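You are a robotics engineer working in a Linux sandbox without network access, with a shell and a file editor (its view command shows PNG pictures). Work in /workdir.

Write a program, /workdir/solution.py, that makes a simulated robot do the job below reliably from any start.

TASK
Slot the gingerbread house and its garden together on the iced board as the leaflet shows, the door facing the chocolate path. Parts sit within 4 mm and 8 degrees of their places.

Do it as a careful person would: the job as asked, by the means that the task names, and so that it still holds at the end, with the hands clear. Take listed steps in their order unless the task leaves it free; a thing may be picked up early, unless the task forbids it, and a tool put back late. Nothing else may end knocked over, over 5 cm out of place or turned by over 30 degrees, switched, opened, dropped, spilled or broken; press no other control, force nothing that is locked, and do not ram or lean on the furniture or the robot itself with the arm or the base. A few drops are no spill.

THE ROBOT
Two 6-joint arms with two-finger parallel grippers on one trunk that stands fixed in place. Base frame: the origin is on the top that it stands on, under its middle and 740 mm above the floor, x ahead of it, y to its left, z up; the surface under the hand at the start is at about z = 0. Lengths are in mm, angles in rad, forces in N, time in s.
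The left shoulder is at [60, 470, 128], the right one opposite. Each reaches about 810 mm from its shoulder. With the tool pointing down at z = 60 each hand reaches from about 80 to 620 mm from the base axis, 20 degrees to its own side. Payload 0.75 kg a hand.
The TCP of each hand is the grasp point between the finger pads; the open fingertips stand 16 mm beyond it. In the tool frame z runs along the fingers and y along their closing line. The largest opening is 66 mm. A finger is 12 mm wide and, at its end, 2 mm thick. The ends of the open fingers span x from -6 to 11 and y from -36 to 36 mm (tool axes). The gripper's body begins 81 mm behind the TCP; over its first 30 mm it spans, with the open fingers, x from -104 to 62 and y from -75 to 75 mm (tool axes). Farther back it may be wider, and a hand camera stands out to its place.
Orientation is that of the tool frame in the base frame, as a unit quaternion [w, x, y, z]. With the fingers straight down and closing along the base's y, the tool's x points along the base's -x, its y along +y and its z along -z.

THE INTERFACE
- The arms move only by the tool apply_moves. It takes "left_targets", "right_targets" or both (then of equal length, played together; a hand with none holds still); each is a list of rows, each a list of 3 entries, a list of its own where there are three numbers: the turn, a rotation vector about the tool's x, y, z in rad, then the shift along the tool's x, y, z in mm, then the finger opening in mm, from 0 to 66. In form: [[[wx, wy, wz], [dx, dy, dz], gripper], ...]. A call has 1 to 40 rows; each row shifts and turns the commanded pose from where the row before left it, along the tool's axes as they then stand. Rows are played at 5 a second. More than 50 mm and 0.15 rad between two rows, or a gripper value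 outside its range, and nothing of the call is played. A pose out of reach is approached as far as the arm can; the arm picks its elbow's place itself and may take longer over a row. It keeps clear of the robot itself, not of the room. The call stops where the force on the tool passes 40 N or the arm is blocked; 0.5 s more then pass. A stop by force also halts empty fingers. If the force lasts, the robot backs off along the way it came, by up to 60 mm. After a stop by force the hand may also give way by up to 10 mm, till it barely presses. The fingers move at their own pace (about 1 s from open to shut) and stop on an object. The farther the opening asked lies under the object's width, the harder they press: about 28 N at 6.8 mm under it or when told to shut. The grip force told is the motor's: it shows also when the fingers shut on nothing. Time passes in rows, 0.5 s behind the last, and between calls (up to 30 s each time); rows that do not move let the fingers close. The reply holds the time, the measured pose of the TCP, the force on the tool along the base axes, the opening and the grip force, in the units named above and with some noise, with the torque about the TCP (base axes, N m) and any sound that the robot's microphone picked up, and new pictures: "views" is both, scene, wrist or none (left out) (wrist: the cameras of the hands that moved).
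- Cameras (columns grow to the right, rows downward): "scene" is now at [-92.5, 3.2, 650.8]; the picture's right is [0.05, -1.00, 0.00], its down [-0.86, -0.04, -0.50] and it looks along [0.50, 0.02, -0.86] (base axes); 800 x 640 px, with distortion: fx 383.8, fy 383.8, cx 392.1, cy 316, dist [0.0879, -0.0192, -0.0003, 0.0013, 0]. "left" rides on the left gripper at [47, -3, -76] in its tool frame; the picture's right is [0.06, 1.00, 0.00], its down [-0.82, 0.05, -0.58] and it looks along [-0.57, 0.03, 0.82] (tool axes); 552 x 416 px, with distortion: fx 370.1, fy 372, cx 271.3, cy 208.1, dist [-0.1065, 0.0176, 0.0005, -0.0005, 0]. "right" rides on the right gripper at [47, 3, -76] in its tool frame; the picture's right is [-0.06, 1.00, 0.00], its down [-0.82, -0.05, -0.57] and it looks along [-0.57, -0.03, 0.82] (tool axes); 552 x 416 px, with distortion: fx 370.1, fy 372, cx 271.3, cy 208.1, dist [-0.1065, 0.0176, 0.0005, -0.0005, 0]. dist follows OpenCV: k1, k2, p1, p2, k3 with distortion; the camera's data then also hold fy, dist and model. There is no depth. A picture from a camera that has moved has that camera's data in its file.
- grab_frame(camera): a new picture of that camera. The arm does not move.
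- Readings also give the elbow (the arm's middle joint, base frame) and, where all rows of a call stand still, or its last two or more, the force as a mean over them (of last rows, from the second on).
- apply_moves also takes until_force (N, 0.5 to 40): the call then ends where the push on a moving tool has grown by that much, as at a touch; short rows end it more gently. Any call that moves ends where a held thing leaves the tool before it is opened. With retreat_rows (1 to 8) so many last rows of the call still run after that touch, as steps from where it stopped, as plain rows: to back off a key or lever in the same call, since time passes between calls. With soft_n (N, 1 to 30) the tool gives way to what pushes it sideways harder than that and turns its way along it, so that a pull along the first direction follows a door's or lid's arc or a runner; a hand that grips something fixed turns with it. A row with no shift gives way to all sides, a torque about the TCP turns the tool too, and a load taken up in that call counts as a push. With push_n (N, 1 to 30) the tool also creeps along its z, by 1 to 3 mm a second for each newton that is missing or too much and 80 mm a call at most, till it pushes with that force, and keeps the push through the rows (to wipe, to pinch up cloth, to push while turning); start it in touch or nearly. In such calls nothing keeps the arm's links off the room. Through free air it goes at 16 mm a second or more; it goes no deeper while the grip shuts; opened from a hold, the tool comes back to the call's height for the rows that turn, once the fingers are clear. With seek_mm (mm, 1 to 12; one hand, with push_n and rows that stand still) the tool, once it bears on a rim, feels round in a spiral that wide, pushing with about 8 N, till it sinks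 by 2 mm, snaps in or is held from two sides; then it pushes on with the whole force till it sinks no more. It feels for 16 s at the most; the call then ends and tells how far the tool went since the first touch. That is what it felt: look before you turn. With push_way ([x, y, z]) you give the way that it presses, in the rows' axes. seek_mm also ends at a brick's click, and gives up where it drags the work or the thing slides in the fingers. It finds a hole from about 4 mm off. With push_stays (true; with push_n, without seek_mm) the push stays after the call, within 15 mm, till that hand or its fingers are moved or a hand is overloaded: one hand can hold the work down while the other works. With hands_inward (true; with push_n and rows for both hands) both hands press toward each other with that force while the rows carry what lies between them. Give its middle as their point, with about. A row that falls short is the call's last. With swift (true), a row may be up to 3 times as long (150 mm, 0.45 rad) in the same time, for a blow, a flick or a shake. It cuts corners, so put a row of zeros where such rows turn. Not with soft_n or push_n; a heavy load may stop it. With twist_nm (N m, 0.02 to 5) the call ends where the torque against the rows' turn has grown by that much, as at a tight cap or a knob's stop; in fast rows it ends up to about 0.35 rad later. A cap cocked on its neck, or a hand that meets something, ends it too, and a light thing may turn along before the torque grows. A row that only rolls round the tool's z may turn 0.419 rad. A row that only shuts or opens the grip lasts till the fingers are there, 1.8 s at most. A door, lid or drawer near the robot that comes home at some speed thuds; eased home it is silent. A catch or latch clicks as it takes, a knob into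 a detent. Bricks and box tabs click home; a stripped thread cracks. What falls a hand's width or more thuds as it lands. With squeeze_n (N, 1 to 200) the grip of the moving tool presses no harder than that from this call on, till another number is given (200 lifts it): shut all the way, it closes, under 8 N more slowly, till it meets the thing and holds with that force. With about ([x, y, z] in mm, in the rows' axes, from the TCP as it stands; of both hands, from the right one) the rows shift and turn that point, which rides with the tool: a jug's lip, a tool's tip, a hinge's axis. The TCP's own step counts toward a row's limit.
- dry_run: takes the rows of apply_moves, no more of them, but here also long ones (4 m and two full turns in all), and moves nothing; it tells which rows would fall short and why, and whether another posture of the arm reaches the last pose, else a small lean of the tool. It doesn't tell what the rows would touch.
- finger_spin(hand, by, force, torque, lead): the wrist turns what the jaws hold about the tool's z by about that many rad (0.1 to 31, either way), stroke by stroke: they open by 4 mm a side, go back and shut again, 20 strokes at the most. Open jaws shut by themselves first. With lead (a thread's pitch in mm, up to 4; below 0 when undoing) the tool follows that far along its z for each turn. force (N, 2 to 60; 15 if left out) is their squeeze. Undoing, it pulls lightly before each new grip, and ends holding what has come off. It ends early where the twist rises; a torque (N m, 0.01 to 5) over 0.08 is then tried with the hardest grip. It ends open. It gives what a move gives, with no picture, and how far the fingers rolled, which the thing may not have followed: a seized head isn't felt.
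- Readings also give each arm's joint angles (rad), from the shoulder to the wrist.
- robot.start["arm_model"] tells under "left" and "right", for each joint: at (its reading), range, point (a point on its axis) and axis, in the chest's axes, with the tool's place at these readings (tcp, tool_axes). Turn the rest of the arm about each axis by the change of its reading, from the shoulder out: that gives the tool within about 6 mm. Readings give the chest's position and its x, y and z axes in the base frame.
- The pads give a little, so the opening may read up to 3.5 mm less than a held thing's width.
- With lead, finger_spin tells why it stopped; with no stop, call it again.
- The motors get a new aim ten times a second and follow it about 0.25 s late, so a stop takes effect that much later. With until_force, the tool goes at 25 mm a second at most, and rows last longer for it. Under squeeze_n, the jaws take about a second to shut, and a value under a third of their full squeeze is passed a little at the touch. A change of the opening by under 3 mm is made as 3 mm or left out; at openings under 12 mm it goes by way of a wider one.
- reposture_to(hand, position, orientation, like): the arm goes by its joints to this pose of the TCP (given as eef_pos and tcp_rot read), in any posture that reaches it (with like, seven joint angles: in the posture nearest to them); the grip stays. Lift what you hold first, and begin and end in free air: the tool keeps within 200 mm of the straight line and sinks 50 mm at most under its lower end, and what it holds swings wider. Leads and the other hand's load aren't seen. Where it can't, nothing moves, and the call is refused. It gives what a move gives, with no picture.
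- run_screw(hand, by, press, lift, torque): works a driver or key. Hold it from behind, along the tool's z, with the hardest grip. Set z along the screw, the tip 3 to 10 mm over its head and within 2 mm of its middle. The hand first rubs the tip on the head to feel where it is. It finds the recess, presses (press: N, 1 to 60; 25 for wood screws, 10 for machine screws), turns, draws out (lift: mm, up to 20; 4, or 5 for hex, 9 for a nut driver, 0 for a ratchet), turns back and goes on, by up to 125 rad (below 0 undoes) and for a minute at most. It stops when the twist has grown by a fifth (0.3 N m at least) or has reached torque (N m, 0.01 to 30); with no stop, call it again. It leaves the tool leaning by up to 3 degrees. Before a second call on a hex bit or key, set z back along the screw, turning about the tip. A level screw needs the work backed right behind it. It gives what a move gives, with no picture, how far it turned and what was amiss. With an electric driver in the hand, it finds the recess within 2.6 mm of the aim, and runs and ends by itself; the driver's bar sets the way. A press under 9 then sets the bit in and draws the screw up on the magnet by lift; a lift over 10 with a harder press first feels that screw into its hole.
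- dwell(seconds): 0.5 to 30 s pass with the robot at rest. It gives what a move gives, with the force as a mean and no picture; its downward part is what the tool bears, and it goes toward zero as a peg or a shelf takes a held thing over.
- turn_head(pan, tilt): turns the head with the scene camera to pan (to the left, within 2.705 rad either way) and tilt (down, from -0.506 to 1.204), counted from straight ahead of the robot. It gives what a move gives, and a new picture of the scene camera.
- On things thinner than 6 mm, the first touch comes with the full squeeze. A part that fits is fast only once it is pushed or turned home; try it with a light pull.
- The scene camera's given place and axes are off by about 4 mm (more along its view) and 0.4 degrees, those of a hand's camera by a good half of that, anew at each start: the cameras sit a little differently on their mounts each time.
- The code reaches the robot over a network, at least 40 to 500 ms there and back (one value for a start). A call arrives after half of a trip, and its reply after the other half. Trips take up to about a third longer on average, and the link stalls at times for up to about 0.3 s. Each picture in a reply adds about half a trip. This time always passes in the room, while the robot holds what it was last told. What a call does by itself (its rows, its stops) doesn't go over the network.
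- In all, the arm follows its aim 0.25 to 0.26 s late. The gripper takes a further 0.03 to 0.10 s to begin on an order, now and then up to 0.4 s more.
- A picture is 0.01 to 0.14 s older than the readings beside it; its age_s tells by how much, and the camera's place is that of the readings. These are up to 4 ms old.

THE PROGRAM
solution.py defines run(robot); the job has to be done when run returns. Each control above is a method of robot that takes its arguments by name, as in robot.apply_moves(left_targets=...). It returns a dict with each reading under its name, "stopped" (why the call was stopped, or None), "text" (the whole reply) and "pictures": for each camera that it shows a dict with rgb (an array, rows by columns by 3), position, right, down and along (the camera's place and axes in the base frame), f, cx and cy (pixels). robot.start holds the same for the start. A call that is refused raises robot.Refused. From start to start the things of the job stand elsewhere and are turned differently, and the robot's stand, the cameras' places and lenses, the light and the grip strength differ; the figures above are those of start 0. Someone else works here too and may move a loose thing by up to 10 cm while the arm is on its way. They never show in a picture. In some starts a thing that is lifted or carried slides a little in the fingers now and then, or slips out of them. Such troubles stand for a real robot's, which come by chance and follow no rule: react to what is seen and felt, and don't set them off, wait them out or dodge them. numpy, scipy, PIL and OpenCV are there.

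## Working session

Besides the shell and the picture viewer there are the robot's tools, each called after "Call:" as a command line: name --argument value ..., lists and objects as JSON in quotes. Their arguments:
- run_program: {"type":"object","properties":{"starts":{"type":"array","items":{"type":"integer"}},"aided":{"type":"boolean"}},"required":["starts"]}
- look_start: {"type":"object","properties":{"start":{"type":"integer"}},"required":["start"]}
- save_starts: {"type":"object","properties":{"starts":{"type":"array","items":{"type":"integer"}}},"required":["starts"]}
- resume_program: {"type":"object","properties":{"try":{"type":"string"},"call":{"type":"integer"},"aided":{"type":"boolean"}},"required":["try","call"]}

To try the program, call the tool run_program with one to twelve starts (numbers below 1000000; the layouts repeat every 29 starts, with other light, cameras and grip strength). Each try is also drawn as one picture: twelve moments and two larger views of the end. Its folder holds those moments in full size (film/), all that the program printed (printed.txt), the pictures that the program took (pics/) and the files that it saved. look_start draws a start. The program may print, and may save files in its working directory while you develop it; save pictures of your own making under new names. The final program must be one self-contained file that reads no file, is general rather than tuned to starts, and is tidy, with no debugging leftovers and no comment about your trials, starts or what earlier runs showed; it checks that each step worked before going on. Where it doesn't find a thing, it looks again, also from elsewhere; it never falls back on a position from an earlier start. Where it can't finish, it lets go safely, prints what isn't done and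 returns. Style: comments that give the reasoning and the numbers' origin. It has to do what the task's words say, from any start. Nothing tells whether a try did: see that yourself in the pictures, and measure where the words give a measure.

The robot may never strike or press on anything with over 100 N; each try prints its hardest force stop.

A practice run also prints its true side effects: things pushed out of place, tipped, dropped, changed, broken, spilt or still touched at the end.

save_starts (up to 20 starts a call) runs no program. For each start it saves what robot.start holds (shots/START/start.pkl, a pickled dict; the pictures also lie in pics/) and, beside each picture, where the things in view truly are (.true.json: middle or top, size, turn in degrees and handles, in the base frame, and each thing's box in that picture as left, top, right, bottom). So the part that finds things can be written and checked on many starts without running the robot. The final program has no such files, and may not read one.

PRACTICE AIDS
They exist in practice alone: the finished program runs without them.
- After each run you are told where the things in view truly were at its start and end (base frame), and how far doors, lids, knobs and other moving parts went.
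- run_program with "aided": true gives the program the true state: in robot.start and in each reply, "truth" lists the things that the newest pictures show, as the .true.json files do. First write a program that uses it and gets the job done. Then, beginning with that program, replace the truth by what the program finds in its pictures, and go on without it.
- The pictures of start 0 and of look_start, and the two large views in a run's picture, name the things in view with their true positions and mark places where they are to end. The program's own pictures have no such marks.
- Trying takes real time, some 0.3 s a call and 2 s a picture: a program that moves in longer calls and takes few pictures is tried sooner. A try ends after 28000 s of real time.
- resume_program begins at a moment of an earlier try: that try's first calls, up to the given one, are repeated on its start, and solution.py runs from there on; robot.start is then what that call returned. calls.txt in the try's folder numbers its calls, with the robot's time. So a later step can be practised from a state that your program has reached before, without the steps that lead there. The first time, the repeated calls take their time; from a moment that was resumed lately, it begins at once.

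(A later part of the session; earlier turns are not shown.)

```bash
cd /workdir; ls; ls src dev runs; wc -l src/*; cat src/10_geometry.py
```

```text
dev
pics
runs
shots
solution.py
src
start0
tmp
dev:
__pycache__
an1.py
ba0.py
cam.py
faces.py
kin.py
lib.py
t1.py
t2.py
t3.py
t4.py
t5.py
xc.py
xl.py

runs:
002_start1
004_start21
005_start21
006_start21
007_start13
007_start21
008_start21
009_start21
010_start21
011_start21
012_start15
012_start21
012_start7
013_start21
014_start21
015_start21
016_start21

src:
10_geometry.py
20_shapes.py
25_hand.py
30_vision.py
40_room.py
  147 src/10_geometry.py
  308 src/20_shapes.py
   56 src/25_hand.py
  302 src/30_vision.py
  140 src/40_room.py
  953 total
import copy
import itertools

import cv2
import numpy as np
from scipy.optimize import least_squares
from scipy.spatial.transform import Rotation

X, Y, Z = np.eye(3)
DEG = np.pi / 180


class Trouble(Exception):
    """A step did not work; the caller looks again and plans anew."""


# --------------------------------------------------------------------------- geometry
# Poses are 4 x 4 matrices. Most helpers also take whole stacks of them.

def rot(axis, angle=1.0):
    v = np.asarray(axis, float) * np.asarray(angle, float)[..., None]
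    return Rotation.from_rotvec(v.reshape(-1, 3)).as_matrix().reshape(v.shape + (3,))


def pose(rotation=np.eye(3), position=(0, 0, 0)):
    T = np.zeros(np.broadcast_shapes(np.shape(rotation)[:-2], np.shape(position)[:-1]) + (4, 4))
    T[..., :3, :3], T[..., :3, 3], T[..., 3, 3] = rotation, position, 1
    return T


def shift(position):
    return pose(position=position)


def spin(axis, degrees):
    return pose(rot(axis, np.multiply(degrees, DEG)))


def level(x, y, z=0, yaw=0):
    """An upright pose; yaw is in degrees."""
    return shift((x, y, z)) @ spin(Z, yaw)


def twist(step):
    """The pose for a shift step[:3] and a rotation vector step[3:]."""
    return pose(rot(step[..., 3:]), step[..., :3])


def inverse(T):
    R = np.swapaxes(T[..., :3, :3], -1, -2)
    return pose(R, -(R @ T[..., :3, 3:])[..., 0])


def apply(T, points):
    moved = np.atleast_2d(points) @ np.swapaxes(T[..., :3, :3], -1, -2) + T[..., None, :3, 3]
    return moved if np.ndim(points) > 1 else moved[..., 0, :]


def norm(v):
    return np.linalg.norm(v, axis=-1)


def unit(v):
    return v / (norm(v)[..., None] + 1e-12)


def turn_of(T):
    return Rotation.from_matrix(T[..., :3, :3]).as_rotvec()


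def axes_from(z, x):
    """The orientation with its z along z and its x toward x."""
    z = unit(np.asarray(z, float))
    y = unit(np.cross(z, x))
    return np.stack(np.broadcast_arrays(np.cross(y, z), y, z), -1)


def grid(*ranges):
    return np.stack(np.meshgrid(*ranges, indexing="ij"), -1).reshape(-1, len(ranges)).astype(float)


# --------------------------------------------------------------------------- kinematics
# The figures are those of robot.start["arm_model"]. Joint angles are kept in the right
# arm's sense for both arms: waist, shoulder, elbow, forearm roll, wrist pitch, wrist roll.

SHOULDER = {"left": np.array([60., 470, 128]), "right": np.array([60., -470, 128])}
JOINT_SIGN = {"left": np.array([-1, 1, 1, -1, 1, -1]), "right": np.ones(6)}
UPPER_ARM, FOREARM, HAND = np.array([59.55, 0, 300]), 300., 200.
# Well inside the joints' ranges, and away from a straight elbow (0.2), a straight wrist
# (0) and a hand folded onto its own base, where the robot's own solver would differ.
JOINT_LOW = np.array([-1.9, -0.8, 0.5, -2.85, 0.3, -2.9])
JOINT_HIGH = np.array([1.9, 1.1, 2.75, 2.85, 2.1, 2.9])


def links(side, q):
    """The frames of the upper arm, the forearm, the wrist and the tool, each with z along the link."""
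    q = np.moveaxis(q, -1, 0)
    upper = pose(rot(Z, q[0]) @ rot(Y, q[1]), SHOULDER[side])
    fore = upper @ pose(rot(Y, q[2]) @ rot(Z, q[3]), UPPER_ARM)
    wrist = fore @ pose(rot(Y, q[4]), FOREARM * Z)
    return upper, fore, wrist, wrist @ pose(rot(Z, q[5]), HAND * Z)


def forward(side, q):
    return links(side, q)[3]


def jacobian(side, q):
    upper, fore, wrist, tool = links(side, q)
    axes = np.array([Z, upper[:3, 1], upper[:3, 1], fore[:3, 2], wrist[:3, 1], tool[:3, 2]])
    points = np.array([frame[:3, 3] for frame in (upper, upper, fore, wrist, wrist, wrist)])
    return np.vstack([np.cross(axes, tool[:3, 3] - points).T, axes.T])


def solve_joints(side, T):
    """The elbow-up joint angles for a tool pose; for one that is too far the elbow comes out straight."""
    d = T[..., :3, 3] - HAND * T[..., :3, 2] - SHOULDER[side]
    upper, crook = norm(UPPER_ARM), np.arctan2(UPPER_ARM[0], UPPER_ARM[2])
    bend = np.arccos(np.clip((norm(d) ** 2 - upper ** 2 - FOREARM ** 2) / (2 * upper * FOREARM), -1, 1))
    waist, elbow = np.arctan2(d[..., 1], d[..., 0]), bend + crook
    shoulder = (np.arctan2(norm(d[..., :2]), d[..., 2]) - crook
                - np.arctan2(FOREARM * np.sin(bend), upper + FOREARM * np.cos(bend)))
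    M = rot(Y, -shoulder - elbow) @ rot(Z, -waist) @ T[..., :3, :3]
    return np.stack([waist, shoulder, elbow, np.arctan2(M[..., 1, 2], M[..., 0, 2]),
                     np.arccos(np.clip(M[..., 2, 2], -1, 1)), np.arctan2(M[..., 2, 1], -M[..., 2, 0])], -1)


def joint_room(q):
    """How far the tightest joint is from its limit; below 0 out of reach."""
    return np.minimum(q - JOINT_LOW, JOINT_HIGH - q).min(-1)


def read_tool(reply, side):
    w, x, y, z = reply[side + "_tcp_rot"]
    return pose(Rotation.from_quat([x, y, z, w]).as_matrix(), reply[side + "_eef_pos"])


def read_joints(reply, side):
    """The motors' angles. Each reading is rounded, so angles and tool pose are blended by their steps."""
    q = np.delete(reply[side + "_joint angles"], 2) * JOINT_SIGN[side]
    told, T = read_tool(reply, side), forward(side, q)
    weight = 1 / np.repeat([0.06, 0.0006, 0.0008], [3, 3, 6])
    gap = np.r_[told[:3, 3] - T[:3, 3], turn_of(told @ inverse(T)), np.zeros(6)]
    rows = np.vstack([jacobian(side, q), np.eye(6)])
    return q + np.linalg.lstsq(rows * weight[:, None], gap * weight, rcond=None)[0]
```

```bash
cd /workdir; cat src/20_shapes.py src/25_hand.py
```

```text
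# --------------------------------------------------------------------------- shapes
# One model serves for seeing and for keeping clear. A shape has solids, which hide things
# and can be run into, and marks: points on the colour edges that a camera finds on it.

# A lollipop's stick is white, yet darker than the icing behind it, so its edges may go EITHER way.
BROWN, WHITE, RED, GREEN, EITHER = range(5)
# Seen from outside, a mark's colour lies to the left of "along". The mark counts where "face"
# is turned to the camera by at least "least" (a cosine) and "back" is turned away, which makes
# it an outline. Piped icing is a tube, so its edge lies "radius" beside the point.
MARK = np.dtype([("point", float, 3), ("along", float, 3), ("face", float, 3), ("back", float, 3),
                 ("least", float), ("radius", float), ("colour", int)])
MARK_SPACING = 4.0


def rectangle(x0, x1, z0, z1):
    return np.array([(x0, z0), (x1, z0), (x1, z1), (x0, z1)], float)


def arc(x, z, radius, first, last, count):
    angles = np.linspace(first, last, count) * DEG
    return np.column_stack([x + radius * np.cos(angles), z + radius * np.sin(angles)])


def circle(x, z, radius, count=20):
    return arc(x, z, radius, 0, 360, count + 1)[:-1]


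def mirrored(*pieces):
    """A whole outline from its right half, which is given from the bottom up."""
    half = np.vstack(pieces)
    return np.vstack([half, half[half[:, 0] > 1e-6][::-1] * (-1, 1)])


def closed(outline):
    return np.vstack([outline, outline[:1]])


def along_path(path, y):
    """Evenly spread points on a path in the x-z plane at depth y, and its direction at each."""
    path = np.insert(np.asarray(path, float), 1, y, axis=1)
    steps = np.diff(path, axis=0)
    ends = np.cumsum(norm(steps))
    count = max(1, round(ends[-1] / MARK_SPACING))
    run = (np.arange(count) + 0.5) * ends[-1] / count
    leg = np.searchsorted(ends, run)
    way = unit(steps[leg])
    return path[leg + 1] - way * (ends[leg] - run)[:, None], way


class Profile:
    """The signed distance from a flat outline with holes, tabulated every half millimetre."""

    def __init__(self, outlines):
        self.origin = outlines[0].min(0) - 30
        size = np.ceil(2 * (outlines[0].max(0) + 30 - self.origin)).astype(int)
        inside = np.zeros(size[::-1], np.uint8)
        cv2.fillPoly(inside, [np.round(32 * (o - self.origin)).astype(np.int32) for o in outlines], 1, shift=4)
        outer, inner = (cv2.distanceTransform(m, cv2.DIST_L2, cv2.DIST_MASK_PRECISE) for m in (1 - inside, inside))
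        self.table = (outer - np.maximum(inner - 1, 0)).T / 2

    def distance(self, points):
        index = np.clip(2 * (points - self.origin) + 0.5, 0, np.array(self.table.shape) - 1).astype(int)
        return self.table[index[..., 0], index[..., 1]]


class Solid:
    """A box, cut down to an outline seen from the front (x, z) and one seen from the side (y, z)."""

    def __init__(self, low, high, front=None, side=None):
        self.middle, self.half = np.add(high, low) / 2, np.subtract(high, low) / 2
        self.profiles = [(Profile(o), axes) for o, axes in ((front, [0, 2]), (side, [1, 2])) if o is not None]

    def distance(self, points):
        out = np.abs(points - self.middle) - self.half
        d = norm(np.maximum(out, 0)) + np.minimum(out.max(-1), 0)
        for profile, axes in self.profiles:
            d = np.maximum(d, profile.distance(points[..., axes]))
        return d

    def hides(self, points, eye, margin):
        """Which of the sight lines from points to eye pass within margin of this solid. They
        end 20 mm early, since a hand's camera looks out of its own housing."""
        rays = eye - points - 20 * unit(eye - points) + 1e-9
        a, b = ((self.middle + s * (self.half + margin) - points) / rays for s in (-1, 1))
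        enter, leave = np.minimum(a, b).max(1).clip(0), np.maximum(a, b).min(1).clip(None, 1)
        hit = enter < leave
        if self.profiles and hit.any():
            run = np.linspace(enter[hit], leave[hit], 12)[..., None]
            hit[hit] = (self.distance(points[hit] + run * rays[hit]) <= margin + 1e-6).any(0)
        return hit


class Shape:
    """Drawn in the x-z plane, with y for the thickness; frame places what is drawn next."""

    def __init__(self, frame=np.eye(4)):
        self.frame, self.solids, self.marks = frame, [], np.zeros(0, MARK)
        self.skin = np.zeros((0, 3))

    def mark(self, point, along, face, back, colour, least=0.0, radius=0.0):
        new = np.zeros(len(point), MARK)
        new["point"], new["along"], new["face"], new["back"] = point, along, face, back
        new["colour"], new["least"], new["radius"] = colour, least, radius
        self.marks = np.concatenate([self.marks, moved_marks(new, self.frame)])

    def rim(self, point, face, side, colour):
        """Where two surfaces meet, which is an outline when just one of them shows."""
        self.mark(point, np.cross(face, side), face, side, colour)
        self.mark(point, np.cross(side, face), side, face, colour)

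    def block(self, low, high, front=None, side=None):
        self.solids.append((Solid(low, high, front, side), self.frame))
        if front is None:
            self.skin = np.vstack([self.skin, apply(self.frame, grid(*zip(low, high)))])
        return self

    def plate(self, outline, y0=-4.0, y1=4.0, colour=BROWN, holes=()):
        """A slab with this anticlockwise outline; biscuit is 8 mm thick."""
        (x0, z0), (x1, z1) = outline.min(0), outline.max(0)
        self.block((x0, y0, z0), (x1, y1, z1), [outline, *holes])
        inner = grid(np.arange(x0 + 6, x1, 12), [y0, y1], np.arange(z0 + 6, z1, 12))
        skin = [inner[self.solids[-1][0].distance(inner) < 0.1]]
        for ring in [outline] + [hole[::-1] for hole in holes]:
            for y, face in ((y0, -Y), (y1, Y)):
                point, way = along_path(closed(ring), y)
                self.rim(point, face, np.cross(Y, way), colour)
                skin += [point[::2], np.insert(ring, 1, y, axis=1)[::1 + len(ring) // 40]]
            ways = unit(np.insert(np.diff(closed(ring), axis=0), 1, 0, axis=1))
            ys = np.arange(y0 + MARK_SPACING / 2, y1, MARK_SPACING)
            for (x, z), before, after in zip(ring, np.roll(ways, 1, 0), ways):
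                if np.cross(after, before)[1] > 0.01:
                    point = grid([x], ys, [z])
                    self.mark(point, -Y, np.cross(Y, before), np.cross(Y, after), colour)
                    self.mark(point, Y, np.cross(Y, after), np.cross(Y, before), colour)
        self.skin = np.vstack([self.skin, apply(self.frame, np.vstack(skin))])
        return self

    def paint(self, path, colour, depths=(-4.0, 4.0)):
        """The edge of a patch that lies to the left of path, on the faces at these depths."""
        for y in depths:
            point, way = along_path(path, y)
            self.mark(point, -np.sign(y) * way, np.sign(y) * Y, 0, colour, least=0.25)
        return self

    def icing(self, path, radius=1.2, depths=(-4.4, 4.4), colour=WHITE):
        for y, sense in itertools.product(depths, (-1, 1)):
            point, way = along_path(path, y)
            self.mark(point, sense * way, np.sign(y) * Y, 0, colour, least=0.25 * (y != 0), radius=radius)
        return self

    def middle(self):
        return (self.skin.min(0) + self.skin.max(0)) / 2


def joined(things, T):
    """One shape, at T, for things that are sought together."""
    whole = Shape()
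    whole.marks = np.concatenate([moved_marks(thing.shape.marks, inverse(T) @ thing.T) for thing in things])
    whole.solids = [solid for thing in things for solid in thing.solids(inverse(T) @ thing.T)]
    whole.skin = whole.marks["point"]
    return whole


def moved_marks(marks, T):
    marks = marks.copy()
    marks["point"] = apply(T, marks["point"])
    for field in ("along", "face", "back"):
        marks[field] = marks[field] @ T[:3, :3].T
    return marks


# --------------------------------------------------------------------------- the kit
# Sizes were measured in close, rectified pictures of each part. A part's origin is the
# middle of its foot; except for the roof panel, each looks the same from both sides.

SLOPE = 36.0                # degrees of the roof
APEX = 117.0                # height of a gable
FLAT = spin(X, -90)         # lays a drawing down, so that its z becomes y and its -y is up


def wall_shape():
    shape = Shape().plate(mirrored([(62, 0), (62, 92), (47.3, 92), (44.6, 84), (44.6, 48.5), (35.4, 48.5),
                                    (35.4, 84), (32.7, 92)]))
    x = np.arange(-31, 31.1, 1)
    shape.icing(np.column_stack([x, 21 + 3 * np.cos(2 * np.pi * x / 15.5)]))
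    return shape.paint(closed(rectangle(-17.2, 17.2, 34.8, 67.2)), WHITE, (-4.4, 4.4))


def gable_shape(door):
    def under_apex(down, out):
        c, s = np.cos(SLOPE * DEG), np.sin(SLOPE * DEG)
        return np.column_stack([down * c + out * s, APEX - down * s + out * c])

    peg = under_apex(30.9 + np.array([8, 8, 4.5, -4.5, -8, -8]), np.array([0, 10, 16, 16, 10, 0]))
    side = [(37.7, 0), (40.4, 8), (40.4, 38), (49.6, 38), (49.6, 8), (52.3, 0), (65, 0), (65, 69.8), *peg, (0, APEX)]
    if door:
        shape = Shape().plate(mirrored(arc(0, 33.5, 15, 90, 0, 5), [(15, 0)], side))
        shape.icing(np.vstack([[(19, 12)], arc(0, 34, 19, 0, 180, 13), [(-19, 12)]]))
    else:
        shape = Shape().plate(mirrored(side), holes=[circle(0, 50, 15.5, 6)])
        shape.icing(closed(circle(0, 50, 20)))
    return shape


def roof_shape():
    """Its origin is under the middle of the ridge edge; x runs down the slope and z out of it."""
    shape = Shape(FLAT).plate(rectangle(0, 92, -70, 70), -8, 0,
                              holes=[rectangle(21, 39.3, y - 4.9, y + 4.9) for y in (-40, 40)])
    shape.plate(circle(50, 0, 10), -21, -8, RED).plate(circle(50, 0, 7.6), -28, -26, RED)
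    y = np.arange(-66.6, 66.7, 1.11)
    for cusp, crest, phase in ((7, 17.5, 0), (48.5, 58.3, 11.1), (63, 73.3, 0), (78.3, 88.3, 11.1)):
        row = np.column_stack([cusp + (crest - cusp) * np.abs(np.sin(np.pi * (y - phase) / 22.2)), y])
        shape.icing(row, depths=[-8.4])
    return shape.icing([(1.8, -68), (1.8, 68)], 2.0, [-8.4])


def chimney_shape():
    shape = Shape().plate(mirrored([(0, 10.5), (15.2, 0), (19, 0), (19, 41.5)]), -14, 14)
    for z in (15.7, 25.7, 35.7):
        shape.icing([(-17, z), (17, z)], 1.0, (-14.2, 14.2))
    shape.frame = FLAT
    shape.plate(rectangle(-19, 19, -14, 14), -46, -41.5, WHITE)
    return shape.paint(closed(rectangle(-11, 11, -7, 7))[::-1], WHITE, [-46])


def tree_shape():
    tiers = [(25, 20.3), (12.7, 44.3), (20, 44.3), (9, 66.3), (14.3, 66.3), (0, 95)]
    shape = Shape().plate(mirrored([(12, 0), (12, 20.3)], tiers))
    shape.paint(closed(mirrored([(23.4, 21.3), (11.1, 45.3), (18.4, 45.3), (7.4, 67.3), (12.7, 67.3), (0, 92.8)])), GREEN)
    return shape.icing([(-14.7, 31.7), (0, 27.7), (14.7, 31.7)]).icing([(-10.7, 54.7), (0, 50.7), (10.7, 54.7)])


def snowman_shape():
    shape = Shape().plate(mirrored([(12, 0)], arc(0, 34, 20.8, -54.8, 58, 10), arc(0, 62, 14.8, -30, 42, 6),
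                                   [(15, 72), (15, 76.7), (9, 76.7), (9, 91)]))
    for radius, z, first, last in ((19.8, 34, -90, 50), (13.8, 62, -35, 45)):
        shape.paint(arc(0, z, radius, first, last, 12), WHITE)
        shape.paint(arc(0, z, radius, 180 - last, 180 - first, 12), WHITE)
    return shape.paint(closed(rectangle(-12.5, 12.5, 49.7, 53.3)), RED)


def man_shape():
    shape = Shape().plate(mirrored([(12, 0), (12, 12.3), (21.8, 12.3), (21.8, 20), (20, 22), (12.3, 41), (12.3, 52.3)],
                                   arc(21, 58.7, 6.3, -90, 90, 5), [(6, 65)], arc(0, 79.2, 12.3, -60, 90, 9)),
                          holes=[np.array([(-6, 20.5), (6, 20.5), (0, 30.5)])])
    for sense in (-1, 1):
        shape.icing(np.multiply([(5.5, 24.7), (10.5, 28.7), (13, 25), (18, 30)], (sense, 1)), 1.0)
    return shape


def lollipop_shape():
    """The disc is bevelled down to the white swirl on its faces."""
    shape = Shape().plate(circle(0, 58, 15, 28), -3.2, 3.2, RED)
    for y, arm in itertools.product((-4.6, 4.6), (58, 178, 298)):
        swirl = [arc(0, 58, r, arm - 30 * (r - 8), 0, 1)[0] for r in np.arange(6, 12.1, 0.5)]
        shape.icing(np.multiply(swirl, (-np.sign(y), 1)), 0.8, [y])
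    shape.block((-13, -4.5, 45), (13, 4.5, 71), [circle(0, 58, 13)]).block((-3.25, -3.25, 0), (3.25, 3.25, 44))
    shape.skin = np.vstack([shape.skin, grid([-2.3, 2.3], [-2.3, 2.3], np.arange(7, 43, 7))])
    round_foot = rot(Z, np.arange(16) * np.pi / 8) @ X
    shape.rim(3.25 * round_foot, -Z, round_foot, EITHER)
    return shape.icing([(0, 0), (0, 42)], 3.25, [0], EITHER)


def fence_shape():
    tips = [(x, 42 if step % 2 else 50) for step, x in enumerate(np.arange(0, 37, 7.2))][::-1]
    shape = Shape().plate(mirrored([(26, 0), (26, 12.3), (36, 12.3)], tips))
    for x in np.arange(-2, 3) * 14.4:
        shape.paint(closed(mirrored([(4.9, 14.5), (4.9, 42), (0, 47.3)]) + (x, 0)), WHITE)
    return shape


# The board's origin is on the table under its middle; the chocolate path runs toward -y.
BOARD_TOP, SLOT_DEPTH = 26.0, 12.0


def board_shape():
    shape = Shape().block((-150, -120, 0), (150, 120, BOARD_TOP))
    shape.frame = FLAT
    for sense in (-1, 1):
        for x, y, width, length in ((45, 35, 12.6, 129), (116, 60, 29, 12.5), (112, -45, 29, 12.5), (98, -100, 57, 12.6)):
            mouth = rectangle(-width / 2, width / 2, -length / 2, length / 2) + (sense * x, y)
            shape.paint(closed(mouth)[::-1], WHITE, [-BOARD_TOP])
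        shape.paint(closed(circle(sense * 36, -75, 5.7))[::-1], WHITE, [-BOARD_TOP])
    for x, y in ((0, -26), (2, -46), (-2, -66), (2, -86), (0, -105)):
        shape.paint(closed(circle(x, y, 6.9))[::-1], WHITE, [-BOARD_TOP - 0.5])
    return shape


def stand_shape(x0, x1, y0, y1):
    """The rack or the tray: an 18 mm wooden slab, a little lighter than the shaded table round it."""
    shape = Shape().block((x0, y0, 0), (x1, y1, 18))
    shape.frame = FLAT
    corners = closed(rectangle(x0, x1, y0, y1))
    for a, b in zip(corners, corners[1:]):
        shape.paint([a + 12 * unit(b - a), b - 12 * unit(b - a)], WHITE, [-18])
    return shape


def leaflet_shape():
    """An A3 tent card that leans back by 30 degrees, with its title and its plan view printed dark."""
    shape = Shape().block((-210, 0, 0), (210, 297, 257), side=[np.array([(0, 0), (297, 0), (148.5, 257)])])
    shape.frame = spin(X, -30)
    shape.paint(closed(rectangle(-210, 210, 0, 297)), WHITE, [-0.1])
    for patch in ((-197, 103, 274, 294), (81, 167, 11, 80), (101, 147, 35, 75)):
        shape.paint(closed(rectangle(*patch))[::-1], WHITE, [-0.1])
    return shape


# --------------------------------------------------------------------------- the robot's body
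# Rows of z, x from, x to, y from, y to in the tool's axes, from the task's figures and from
# pictures that each hand took of the other. A finger's y counts from its inner face.

FINGER = [(16, 0, 10.5, 0, 2), (0, -6, 14, 0, 8.7), (-48, -30, 30, 0, 28), (-81, -30, 30, 0, 28)]
PALM = [[(-76, -30, 30, -75, 75), (-105, -30, 30, -75, 75)],        # the fingers' rail
        [(-77, 44, 62, -22, 22), (-100, 30, 66, -22, 22)],          # the camera
        [(-95, -100, -30, -22, 22), (-142, -118, -30, -22, 22)],    # the block opposite
        [(-105, -42, 30, -35, 35), (-165, -42, 30, -35, 35)]]       # the motor
PINCH = np.array([5.0, 0, 9])       # the fingers' faces meet at a slight angle, so they hold near their tips
LINK_RADIUS = 48.0


def loft(rows):
    """The solid for such rows, and balls (x, y, z, radius) on its skin: fine at the fingertips, coarser behind."""
    z, x0, x1, y0, y1 = np.array(rows, float)[::-1].T
    front, side = (np.column_stack([np.r_[b, a[::-1]], np.r_[z, z[::-1]]]) for a, b in ((x0, x1), (y0, y1)))
    solid = Solid((x0.min(), y0.min(), z[0]), (x1.max(), y1.max(), z[-1]), [front], [side])
    balls, height = [], z[-1]
    while True:
        spacing = min(3.5 + 0.12 * (16 - height), 16)
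        a, b, c, d = (np.interp(height, z, v) for v in (x0, x1, y0, y1))
        layer = grid(np.linspace(a, b, round((b - a) / spacing + 0.4) + 1),
                     np.linspace(c, d, round((d - c) / spacing + 0.4) + 1), [height], [0.4 * (spacing - 3.5)])
        rim = np.isin(layer[:, 0], (a, b)) | np.isin(layer[:, 1], (c, d))
        balls.append(layer[rim | (height == z[-1])])
        if height == z[0]:
            return solid, np.vstack(balls)
        height = max(height - spacing, z[0])


FINGER_SOLID, FINGER_BALLS = loft(FINGER)
PALM_SOLIDS, PALM_BALLS = zip(*map(loft, PALM))
LINK_SOLIDS = [Solid((-40, -45, -30), (100, 45, 340)), Solid((-42, -45, -35), (42, 45, 335)),
               Solid((-42, -45, -35), (42, 45, 50))]
LINK_BALLS = [np.linspace(UPPER_ARM / 2, UPPER_ARM, 4), np.linspace(0 * Z, FOREARM * Z, 8)[1:], np.array([35 * Z])]


def finger_frames(opening):
    return [np.diag([1., sense, 1, 1]) @ shift(opening / 2 * Y) for sense in (1, -1)]


def hand_solids(tool, opening):
    return [(FINGER_SOLID, tool @ f) for f in finger_frames(opening)] + [(solid, tool) for solid in PALM_SOLIDS]


def hand_balls(opening):
    fingers = [np.column_stack([apply(f, FINGER_BALLS[:, :3]), FINGER_BALLS[:, 3]]) for f in finger_frames(opening)]
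    return np.vstack(fingers + list(PALM_BALLS))


def arm_solids(side, q, opening):
    *frames, tool = links(side, q)
    return list(zip(LINK_SOLIDS, frames)) + hand_solids(tool, opening)
```

```bash
cd /workdir; cat src/30_vision.py
```

```text
# --------------------------------------------------------------------------- seeing

class Thing:
    """A shape at a pose. It rides along with its parent: the board, a stand or a hand."""

    def __init__(self, name, shape, T=np.eye(4), parent=None):
        self.name, self.shape, self.parent = name, shape, parent
        self.T = T

    @property
    def T(self):
        return self.local if self.parent is None else self.parent.T @ self.local

    @T.setter
    def T(self, T):
        self.local = T if self.parent is None else inverse(self.parent.T) @ T

    def ride(self, parent):
        T, self.parent = self.T, parent
        self.T = T

    def carriers(self):
        return [self] + (self.parent.carriers() if isinstance(self.parent, Thing) else [])

    def solids(self, T=None):
        T = self.T if T is None else T
        return [(solid, T @ frame) for solid, frame in self.shape.solids]

    def middle(self):
        return apply(self.T, self.shape.middle())


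def solids_of(things):
    return [solid for thing in things for solid in thing.solids()]


def hidden(points, eye, solids, margin):
    result = np.zeros(len(points), bool)
    for solid, T in solids:
        back = inverse(T)
        result |= solid.hides(apply(back, points), apply(back, eye), margin)
    return result


def camera_pose(picture):
    return pose(axes_from(picture["along"], picture["right"]), picture["position"])


class Camera:
    """A pinhole camera at the pose T, and the robot's solids as they then stand."""

    def __init__(self, picture, T, robot_solids):
        self.T, self.size = T, np.array(picture["rgb"].shape[1::-1])
        self.focal, self.centre = np.array([picture["f"], picture["fy"]]), np.array([picture["cx"], picture["cy"]])
        self.robot = [(solid, inverse(T) @ frame) for solid, frame in robot_solids]

    def pixels(self, points):
        """Of points in the camera's own axes."""
        return points[..., :2] / np.maximum(points[..., 2:], 1) * self.focal + self.centre

    def sees(self, points, solids, border=6):
        local = apply(inverse(self.T), points)
        uv = self.pixels(local)
        seen = (local[:, 2] > 30) & (uv > border).all(1) & (uv < self.size - border).all(1)
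        seen[seen] = ~hidden(local[seen], np.zeros(3), self.robot, 1.5)
        seen[seen] = ~hidden(points[seen], self.T[:3, 3], solids, 0.5)
        return seen

    def visible_marks(self, thing, others):
        """Those of the thing's marks that should show, in its own axes."""
        marks, eye = thing.shape.marks, apply(inverse(thing.T), self.T[:3, 3])
        rays = unit(eye - marks["point"])
        keep = ((marks["face"] * rays).sum(1) >= marks["least"]) & ((marks["back"] * rays).sum(1) <= 0)
        keep &= np.abs((marks["along"] * rays).sum(1)) < 0.95
        # Start each sight line clear of the surface that the mark lies on.
        starts = marks["point"] + rays * (2 + 2 * marks["radius"][:, None])
        keep[keep] = ~hidden(starts[keep], eye, thing.shape.solids, -0.6)
        keep[keep] = self.sees(apply(thing.T, starts[keep]), solids_of(t for t in others if t is not thing))
        return marks[keep]

    def edges(self, marks, T):
        """For marks on a thing at T: their pixels, the edges' outward normals, and px of that per mm of shift."""
        local = inverse(self.T) @ T
        points = apply(local, marks["point"])
        uv = self.pixels(points)
        way = unit(self.pixels(points + 0.1 * marks["along"] @ local[:3, :3].T) - uv)
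        normal = way[:, ::-1] * (-1, 1)
        gain = normal * self.focal / points[:, 2:]
        gain = np.column_stack([gain, -(gain * points[:, :2]).sum(1) / points[:, 2]])
        return uv + normal * marks["radius"][:, None] * self.focal / points[:, 2:], normal, gain @ self.T[:3, :3].T


class View(Camera):
    """A picture, freed of its distortion."""

    def __init__(self, picture, T, robot_solids):
        super().__init__(picture, T, robot_solids)
        K = np.array([[self.focal[0], 0, self.centre[0]], [0, self.focal[1], self.centre[1]], [0, 0, 1]])
        maps = cv2.initUndistortRectifyMap(K, np.array(picture["dist"], float), None, K, tuple(self.size), cv2.CV_32FC1)
        self.rgb = cv2.remap(picture["rgb"], *maps, cv2.INTER_CUBIC, borderMode=cv2.BORDER_REPLICATE)
        r, g, b = cv2.split(cv2.GaussianBlur(self.rgb.astype(np.float32), (0, 0), 0.6))
        top, low = np.maximum(np.maximum(r, g), b) + 12, np.minimum(np.minimum(r, g), b) + 12
        # For each colour, a linear mix that falls at its edge, which places that edge without bias,
        # and a cue that does not depend on exposure and falls by about 1 there, which vouches for it.
        strength, light = 1 - low / top, np.log(b + 12)
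        redness = cv2.morphologyEx((r + b - 2 * g) / top, cv2.MORPH_CLOSE,      # a white swirl on red counts as red
                                   cv2.getStructuringElement(cv2.MORPH_ELLIPSE, (7, 7)))
        self.mixes = cv2.merge([0.3 * r - b, b, 0.5 * r - g, g - r, b])
        self.cues = cv2.merge([np.clip(strength, 0.3, 0.7) / 0.3, light / 0.5, np.clip(redness, 0.2, 0.6) / 0.25,
                               np.clip((g - r) / top, -0.15, 0.2) / 0.25, light / 0.3])
        # Where each colour may be claimed: a stick only where the picture is pale and not dark.
        self.claim = np.ones_like(self.cues)
        self.claim[..., EITHER] = np.clip((0.3 - strength) / 0.1, 0, 1) * (top > 75)

    def discounting(self, things):
        """This view for seeking something else: the colours of these things are spoken for."""
        other = copy.copy(self)
        other.claim = self.claim.copy()
        for thing, (colour, taken) in itertools.product(things, ((BROWN, [BROWN, WHITE]), (RED, [RED, BROWN]))):
            points = apply(inverse(self.T) @ thing.T, thing.shape.marks["point"][thing.shape.marks["colour"] == colour])
            if len(points) and points[:, 2].min() > 30:
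                hull, mask = cv2.convexHull(np.int32(self.pixels(points))), np.zeros(self.size[::-1], np.uint8)
                cv2.fillConvexPoly(mask, hull, 1)
                cv2.polylines(mask, [hull], True, 1, int(6 * self.focal[0] / points[:, 2].mean()) + 1)
                for channel in taken:
                    other.claim[mask > 0, channel] = 0
        return other

    def patches(self, colours):
        """Where the picture is plainly one of these (brown or red) and not spoken for."""
        return np.uint8(np.any([self.cues[..., c] * self.claim[..., c] > {BROWN: 1.8, RED: 1.25}[c] for c in colours], 0))

    def near_patch(self, points, colour, distance):
        local = apply(inverse(self.T), points)
        u, v = np.clip(self.pixels(local), 0, self.size - 1).astype(int).T
        gaps = cv2.distanceTransform(1 - self.patches([colour]), cv2.DIST_L2, 3)
        return gaps[v, u] * np.abs(local[:, 2]) / self.focal[0] < distance

    def match(self, marks, uv, normal, span):
        """Each mark's best edge within span px along its normal: how far off it is, and how clear (0 to 1)."""
        run = np.arange(-span - 2, span + 3)
        spots = (uv[:, None] + run[:, None] * normal[:, None]).astype(np.float32)
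        rows = np.arange(len(uv))
        mix, cue = (cv2.remap(image, spots, None, cv2.INTER_LINEAR, borderMode=cv2.BORDER_REPLICATE)
                    [rows, :, marks["colour"]] for image in (self.mixes, self.cues))
        either = marks["colour"] == EITHER
        fall = mix[:, :-2] - mix[:, 2:]
        clear = np.maximum(cue[:, :-4], cue[:, 1:-3]) - np.minimum(cue[:, 3:-1], cue[:, 4:])
        fall[either], clear[either] = np.abs(fall[either]), np.abs(cue[either, :-4] - cue[either, 4:])
        before, here, after, clear = fall[:, :-2], fall[:, 1:-1], fall[:, 2:], np.clip(clear, 0, 1)
        clear = clear * ((here >= before) & (here > after) & (here > 5) & (clear > 0.25))
        best = (clear * np.exp(-(run[2:-2] / (span + 1)) ** 2)).argmax(1)
        before, here, after = before[rows, best], here[rows, best], after[rows, best]
        return run[2:-2][best] + 0.5 * (before - after) / np.minimum(before - 2 * here + after, -1e-6), clear[rows, best]

    def support(self, thing, others):
        """The share of the thing's visible marks that lie on a fitting edge, and how many are visible."""
        marks = self.visible_marks(thing, others)
        if not len(marks):
            return 0.0, 0
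        offset, clear = self.match(marks, *self.edges(marks, thing.T)[:2], 2)
        return float(np.mean(np.minimum(2 * clear, 1) * np.exp(-(offset / 1.5) ** 2))), len(marks)

    def contrast(self, marks, poses, reach):
        """For each pose, how well the colours reach mm to either side of the marks' edges agree with them."""
        local = (inverse(self.T) @ poses).astype(np.float32)
        R, eye = local[:, :3, :3], inverse(local)[:, :3, 3].astype(np.float32)
        point, along, face, back = (marks[field].T.astype(np.float32) for field in ("point", "along", "face", "back"))
        shows = ((eye @ face - (face * point).sum(0) >= marks["least"] * norm(eye)[:, None])
                 & (eye @ back <= (back * point).sum(0)))
        shows &= (marks["radius"] == 0) | (2.6 * marks["radius"] > reach)      # fine piping only misleads a coarse search
        x, y, z = np.moveaxis(R @ point + local[:, :3, 3:], 1, 0)
        dx, dy, dz = np.moveaxis(R @ along, 1, 0)
        scale = np.float32(self.focal[0]) / np.maximum(z, 30)
        nx, ny = y * dz - z * dy, z * dx - x * dz
        length = np.hypot(nx, ny) + np.float32(1e-6)
        nx, ny = nx / length, ny / length
        radius = marks["radius"].astype(np.float32)
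        cells = []
        for aside in (np.where(radius > 0, 0, -reach).astype(np.float32), radius + reach):
            u = np.clip((x + aside * nx) * scale + np.float32(self.centre[0] + 0.5), 0, self.size[0] - 1)
            v = np.clip((y + aside * ny) * scale + np.float32(self.centre[1] + 0.5), 0, self.size[1] - 1)
            cells.append((v.astype(int) * self.size[0] + u.astype(int)) * 5 + marks["colour"])
        fall = self.cues.take(cells[0]) - self.cues.take(cells[1])
        fall = np.clip(np.where(marks["colour"] == EITHER, np.abs(fall), fall), -0.3, 1) * self.claim.take(cells[0])
        return (fall * shows).sum(1) / (shows.sum(1) + 3)


class Doubt:
    """How far a thing or a camera may be from where it is thought to be: standard deviations of
    shifts (mm) along and turns (degrees) about the axes of frame."""

    def __init__(self, subject, frame, shifts, turns):
        self.subject, self.frame = subject, frame
        self.sigma = np.r_[np.broadcast_to(shifts, 3), np.broadcast_to(turns, 3) * DEG]

    def slopes(self, camera, thing, points, gain):
        """Pixels by which these marks move for each of the six steps."""
        sense = -1 if self.subject is camera else self.subject in thing.carriers()
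        R = self.frame[:3, :3]
        return sense * np.hstack([gain @ R, np.cross(points - self.frame[:3, 3], gain) @ R])


def fit(views, things, others, doubts, begun=0.0):
    """Moves the doubted things and cameras till the things' marks lie on the pictures' edges:
    Gauss-Newton with a narrowing search, in which edges that are far off count for little.
    begun are the steps already made. It tells the sum of all steps' squares, in standard deviations."""
    sigma = np.concatenate([doubt.sigma for doubt in doubts])
    total = np.zeros(len(sigma)) + begun
    for stage, span in enumerate((6, 4, 3, 2, 2)):
        if stage % 3 == 0:
            seen = [(view, thing, view.visible_marks(thing, others)) for view in views for thing in things]
        slopes, offsets, clears = [np.zeros((0, len(sigma)))], [[]], [[]]
        for view, thing, marks in seen:
            if len(marks):
                uv, normal, gain = view.edges(marks, thing.T)
                offset, clear = view.match(marks, uv, normal, span)
                points = apply(thing.T, marks["point"])
                slopes.append(np.hstack([doubt.slopes(view, thing, points, gain) for doubt in doubts]))
                offsets.append(offset * (clear > 0))
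                clears.append(clear)
        J, offset, clear = np.vstack(slopes), np.concatenate(offsets), np.concatenate(clears)
        step = np.zeros(len(sigma))
        for _ in range(6):
            weight = clear / (1 + ((offset - J @ step) / (0.45 * span)) ** 2) ** 2 / (0.5 * span) ** 2
            step = np.linalg.solve(J.T * weight @ J + np.diag(sigma ** -2), J.T @ (weight * offset) - total / sigma ** 2)
        total += step
        for doubt, part in zip(doubts, step.reshape(-1, 6)):
            doubt.subject.T = doubt.frame @ twist(part) @ inverse(doubt.frame) @ doubt.subject.T
    return ((total / sigma) ** 2).sum()


def ranked(views, marks, poses, reach, count, penalty=0.0):
    """The indices of the poses that suit the pictures best; marks holds one set for each view."""
    chunks = np.array_split(poses, 1 + len(poses) * max(map(len, marks)) // 200000)
    scores = np.mean([np.concatenate([view.contrast(own, chunk, np.float32(reach)) for chunk in chunks])
                      for view, own in zip(views, marks)], 0)
    return np.argsort(penalty - scores)[:count]


def unlike(poses, shape, distance, count):
    """The indices of the first poses that differ from all earlier ones by more than distance."""
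    points = apply(poses, shape.skin[::1 + len(shape.skin) // 12])
    left, chosen = np.arange(len(poses)), []
    while len(left) and len(chosen) < count:
        chosen.append(left[0])
        left = left[norm(points[left] - points[left[0]]).mean(1) > distance]
    return chosen


def joint_support(views, thing, others):
    shares, counts = np.transpose([view.support(thing, others) for view in views])
    return shares @ counts / (counts.sum() + 5)


def locate(views, thing, others, doubt):
    """Finds the thing within the doubt about it and tells its support. Repeating patterns would trap
    a plain fit, so a narrowing swarm of random poses goes first, and the best few are fitted."""
    start, frame, random = thing.T, doubt.frame, np.random.default_rng(1)
    marks = [random.permutation(view.visible_marks(thing, others))[:160] for view in views]
    if sum(map(len, marks)) < 8:
        return 0.0
    steps, reach = np.zeros((1, 6)), min(max(doubt.sigma[:3].max(), 1.5), 3.0)
    for scale, share in ((1.3, 1), (0.5, 0.8), (0.25, 0.5)):
        steps = np.vstack([steps, random.choice(steps, 1500) + scale * doubt.sigma * random.normal(size=(1500, 6))])
        poses = frame @ twist(steps) @ inverse(frame) @ start
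        order = ranked(views, marks, poses, max(share * reach, 1.0), 200, 0.004 * ((steps / doubt.sigma) ** 2).sum(1))
        steps = steps[order[unlike(poses[order], thing.shape, scale * reach, 20)]]
    results = []
    for step in np.vstack([steps[:3], np.zeros(6)]):
        thing.T = frame @ twist(step) @ inverse(frame) @ start
        strain = fit(views, [thing], others, [doubt], step)
        results.append((joint_support(views, thing, others), strain, thing.T))
    support, _, thing.T = max(results, key=lambda result: result[0] - 0.003 * result[1])
    return support


def overlap(shape, poses, things):
    """How deep the shape, at each of these poses, would stick in the things or in the table."""
    points = apply(poses, shape.skin[::1 + len(shape.skin) // 60])
    depth = -points[..., 2].min(-1)
    for solid, T in solids_of(things):
        depth = np.maximum(depth, -solid.distance(apply(inverse(T), points)).min(-1))
    return depth


def hunt(view, thing, others, poses, shifts, turns, give):
    """Finds the thing near one of very many poses, which more and more marks thin out. It may not stick
    deeper than give in what else is known. It tells how well both edges and colours suit it, from 0 to 1."""
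    marks = np.random.default_rng(0).permutation(thing.shape.marks)
    for used, count in ((80, 5000), (500, 1000)):
        poses = poses[ranked([view], [marks[:used]], poses, 3, count)] if len(poses) else poses
    poses = poses[overlap(thing.shape, poses, others) < give]
    results = [(0.0, thing.T)]
    for thing.T in poses[unlike(poses, thing.shape, 8, 8)]:
        support = locate([view], thing, others, Doubt(thing, shift(thing.middle()), shifts, turns))
        colours = view.contrast(view.visible_marks(thing, others), thing.T[None], np.float32(2))[0]
        results.append((np.sqrt(support * max(colours, 0)), thing.T))
    score, thing.T = max(results, key=lambda result: result[0])
    return score
```

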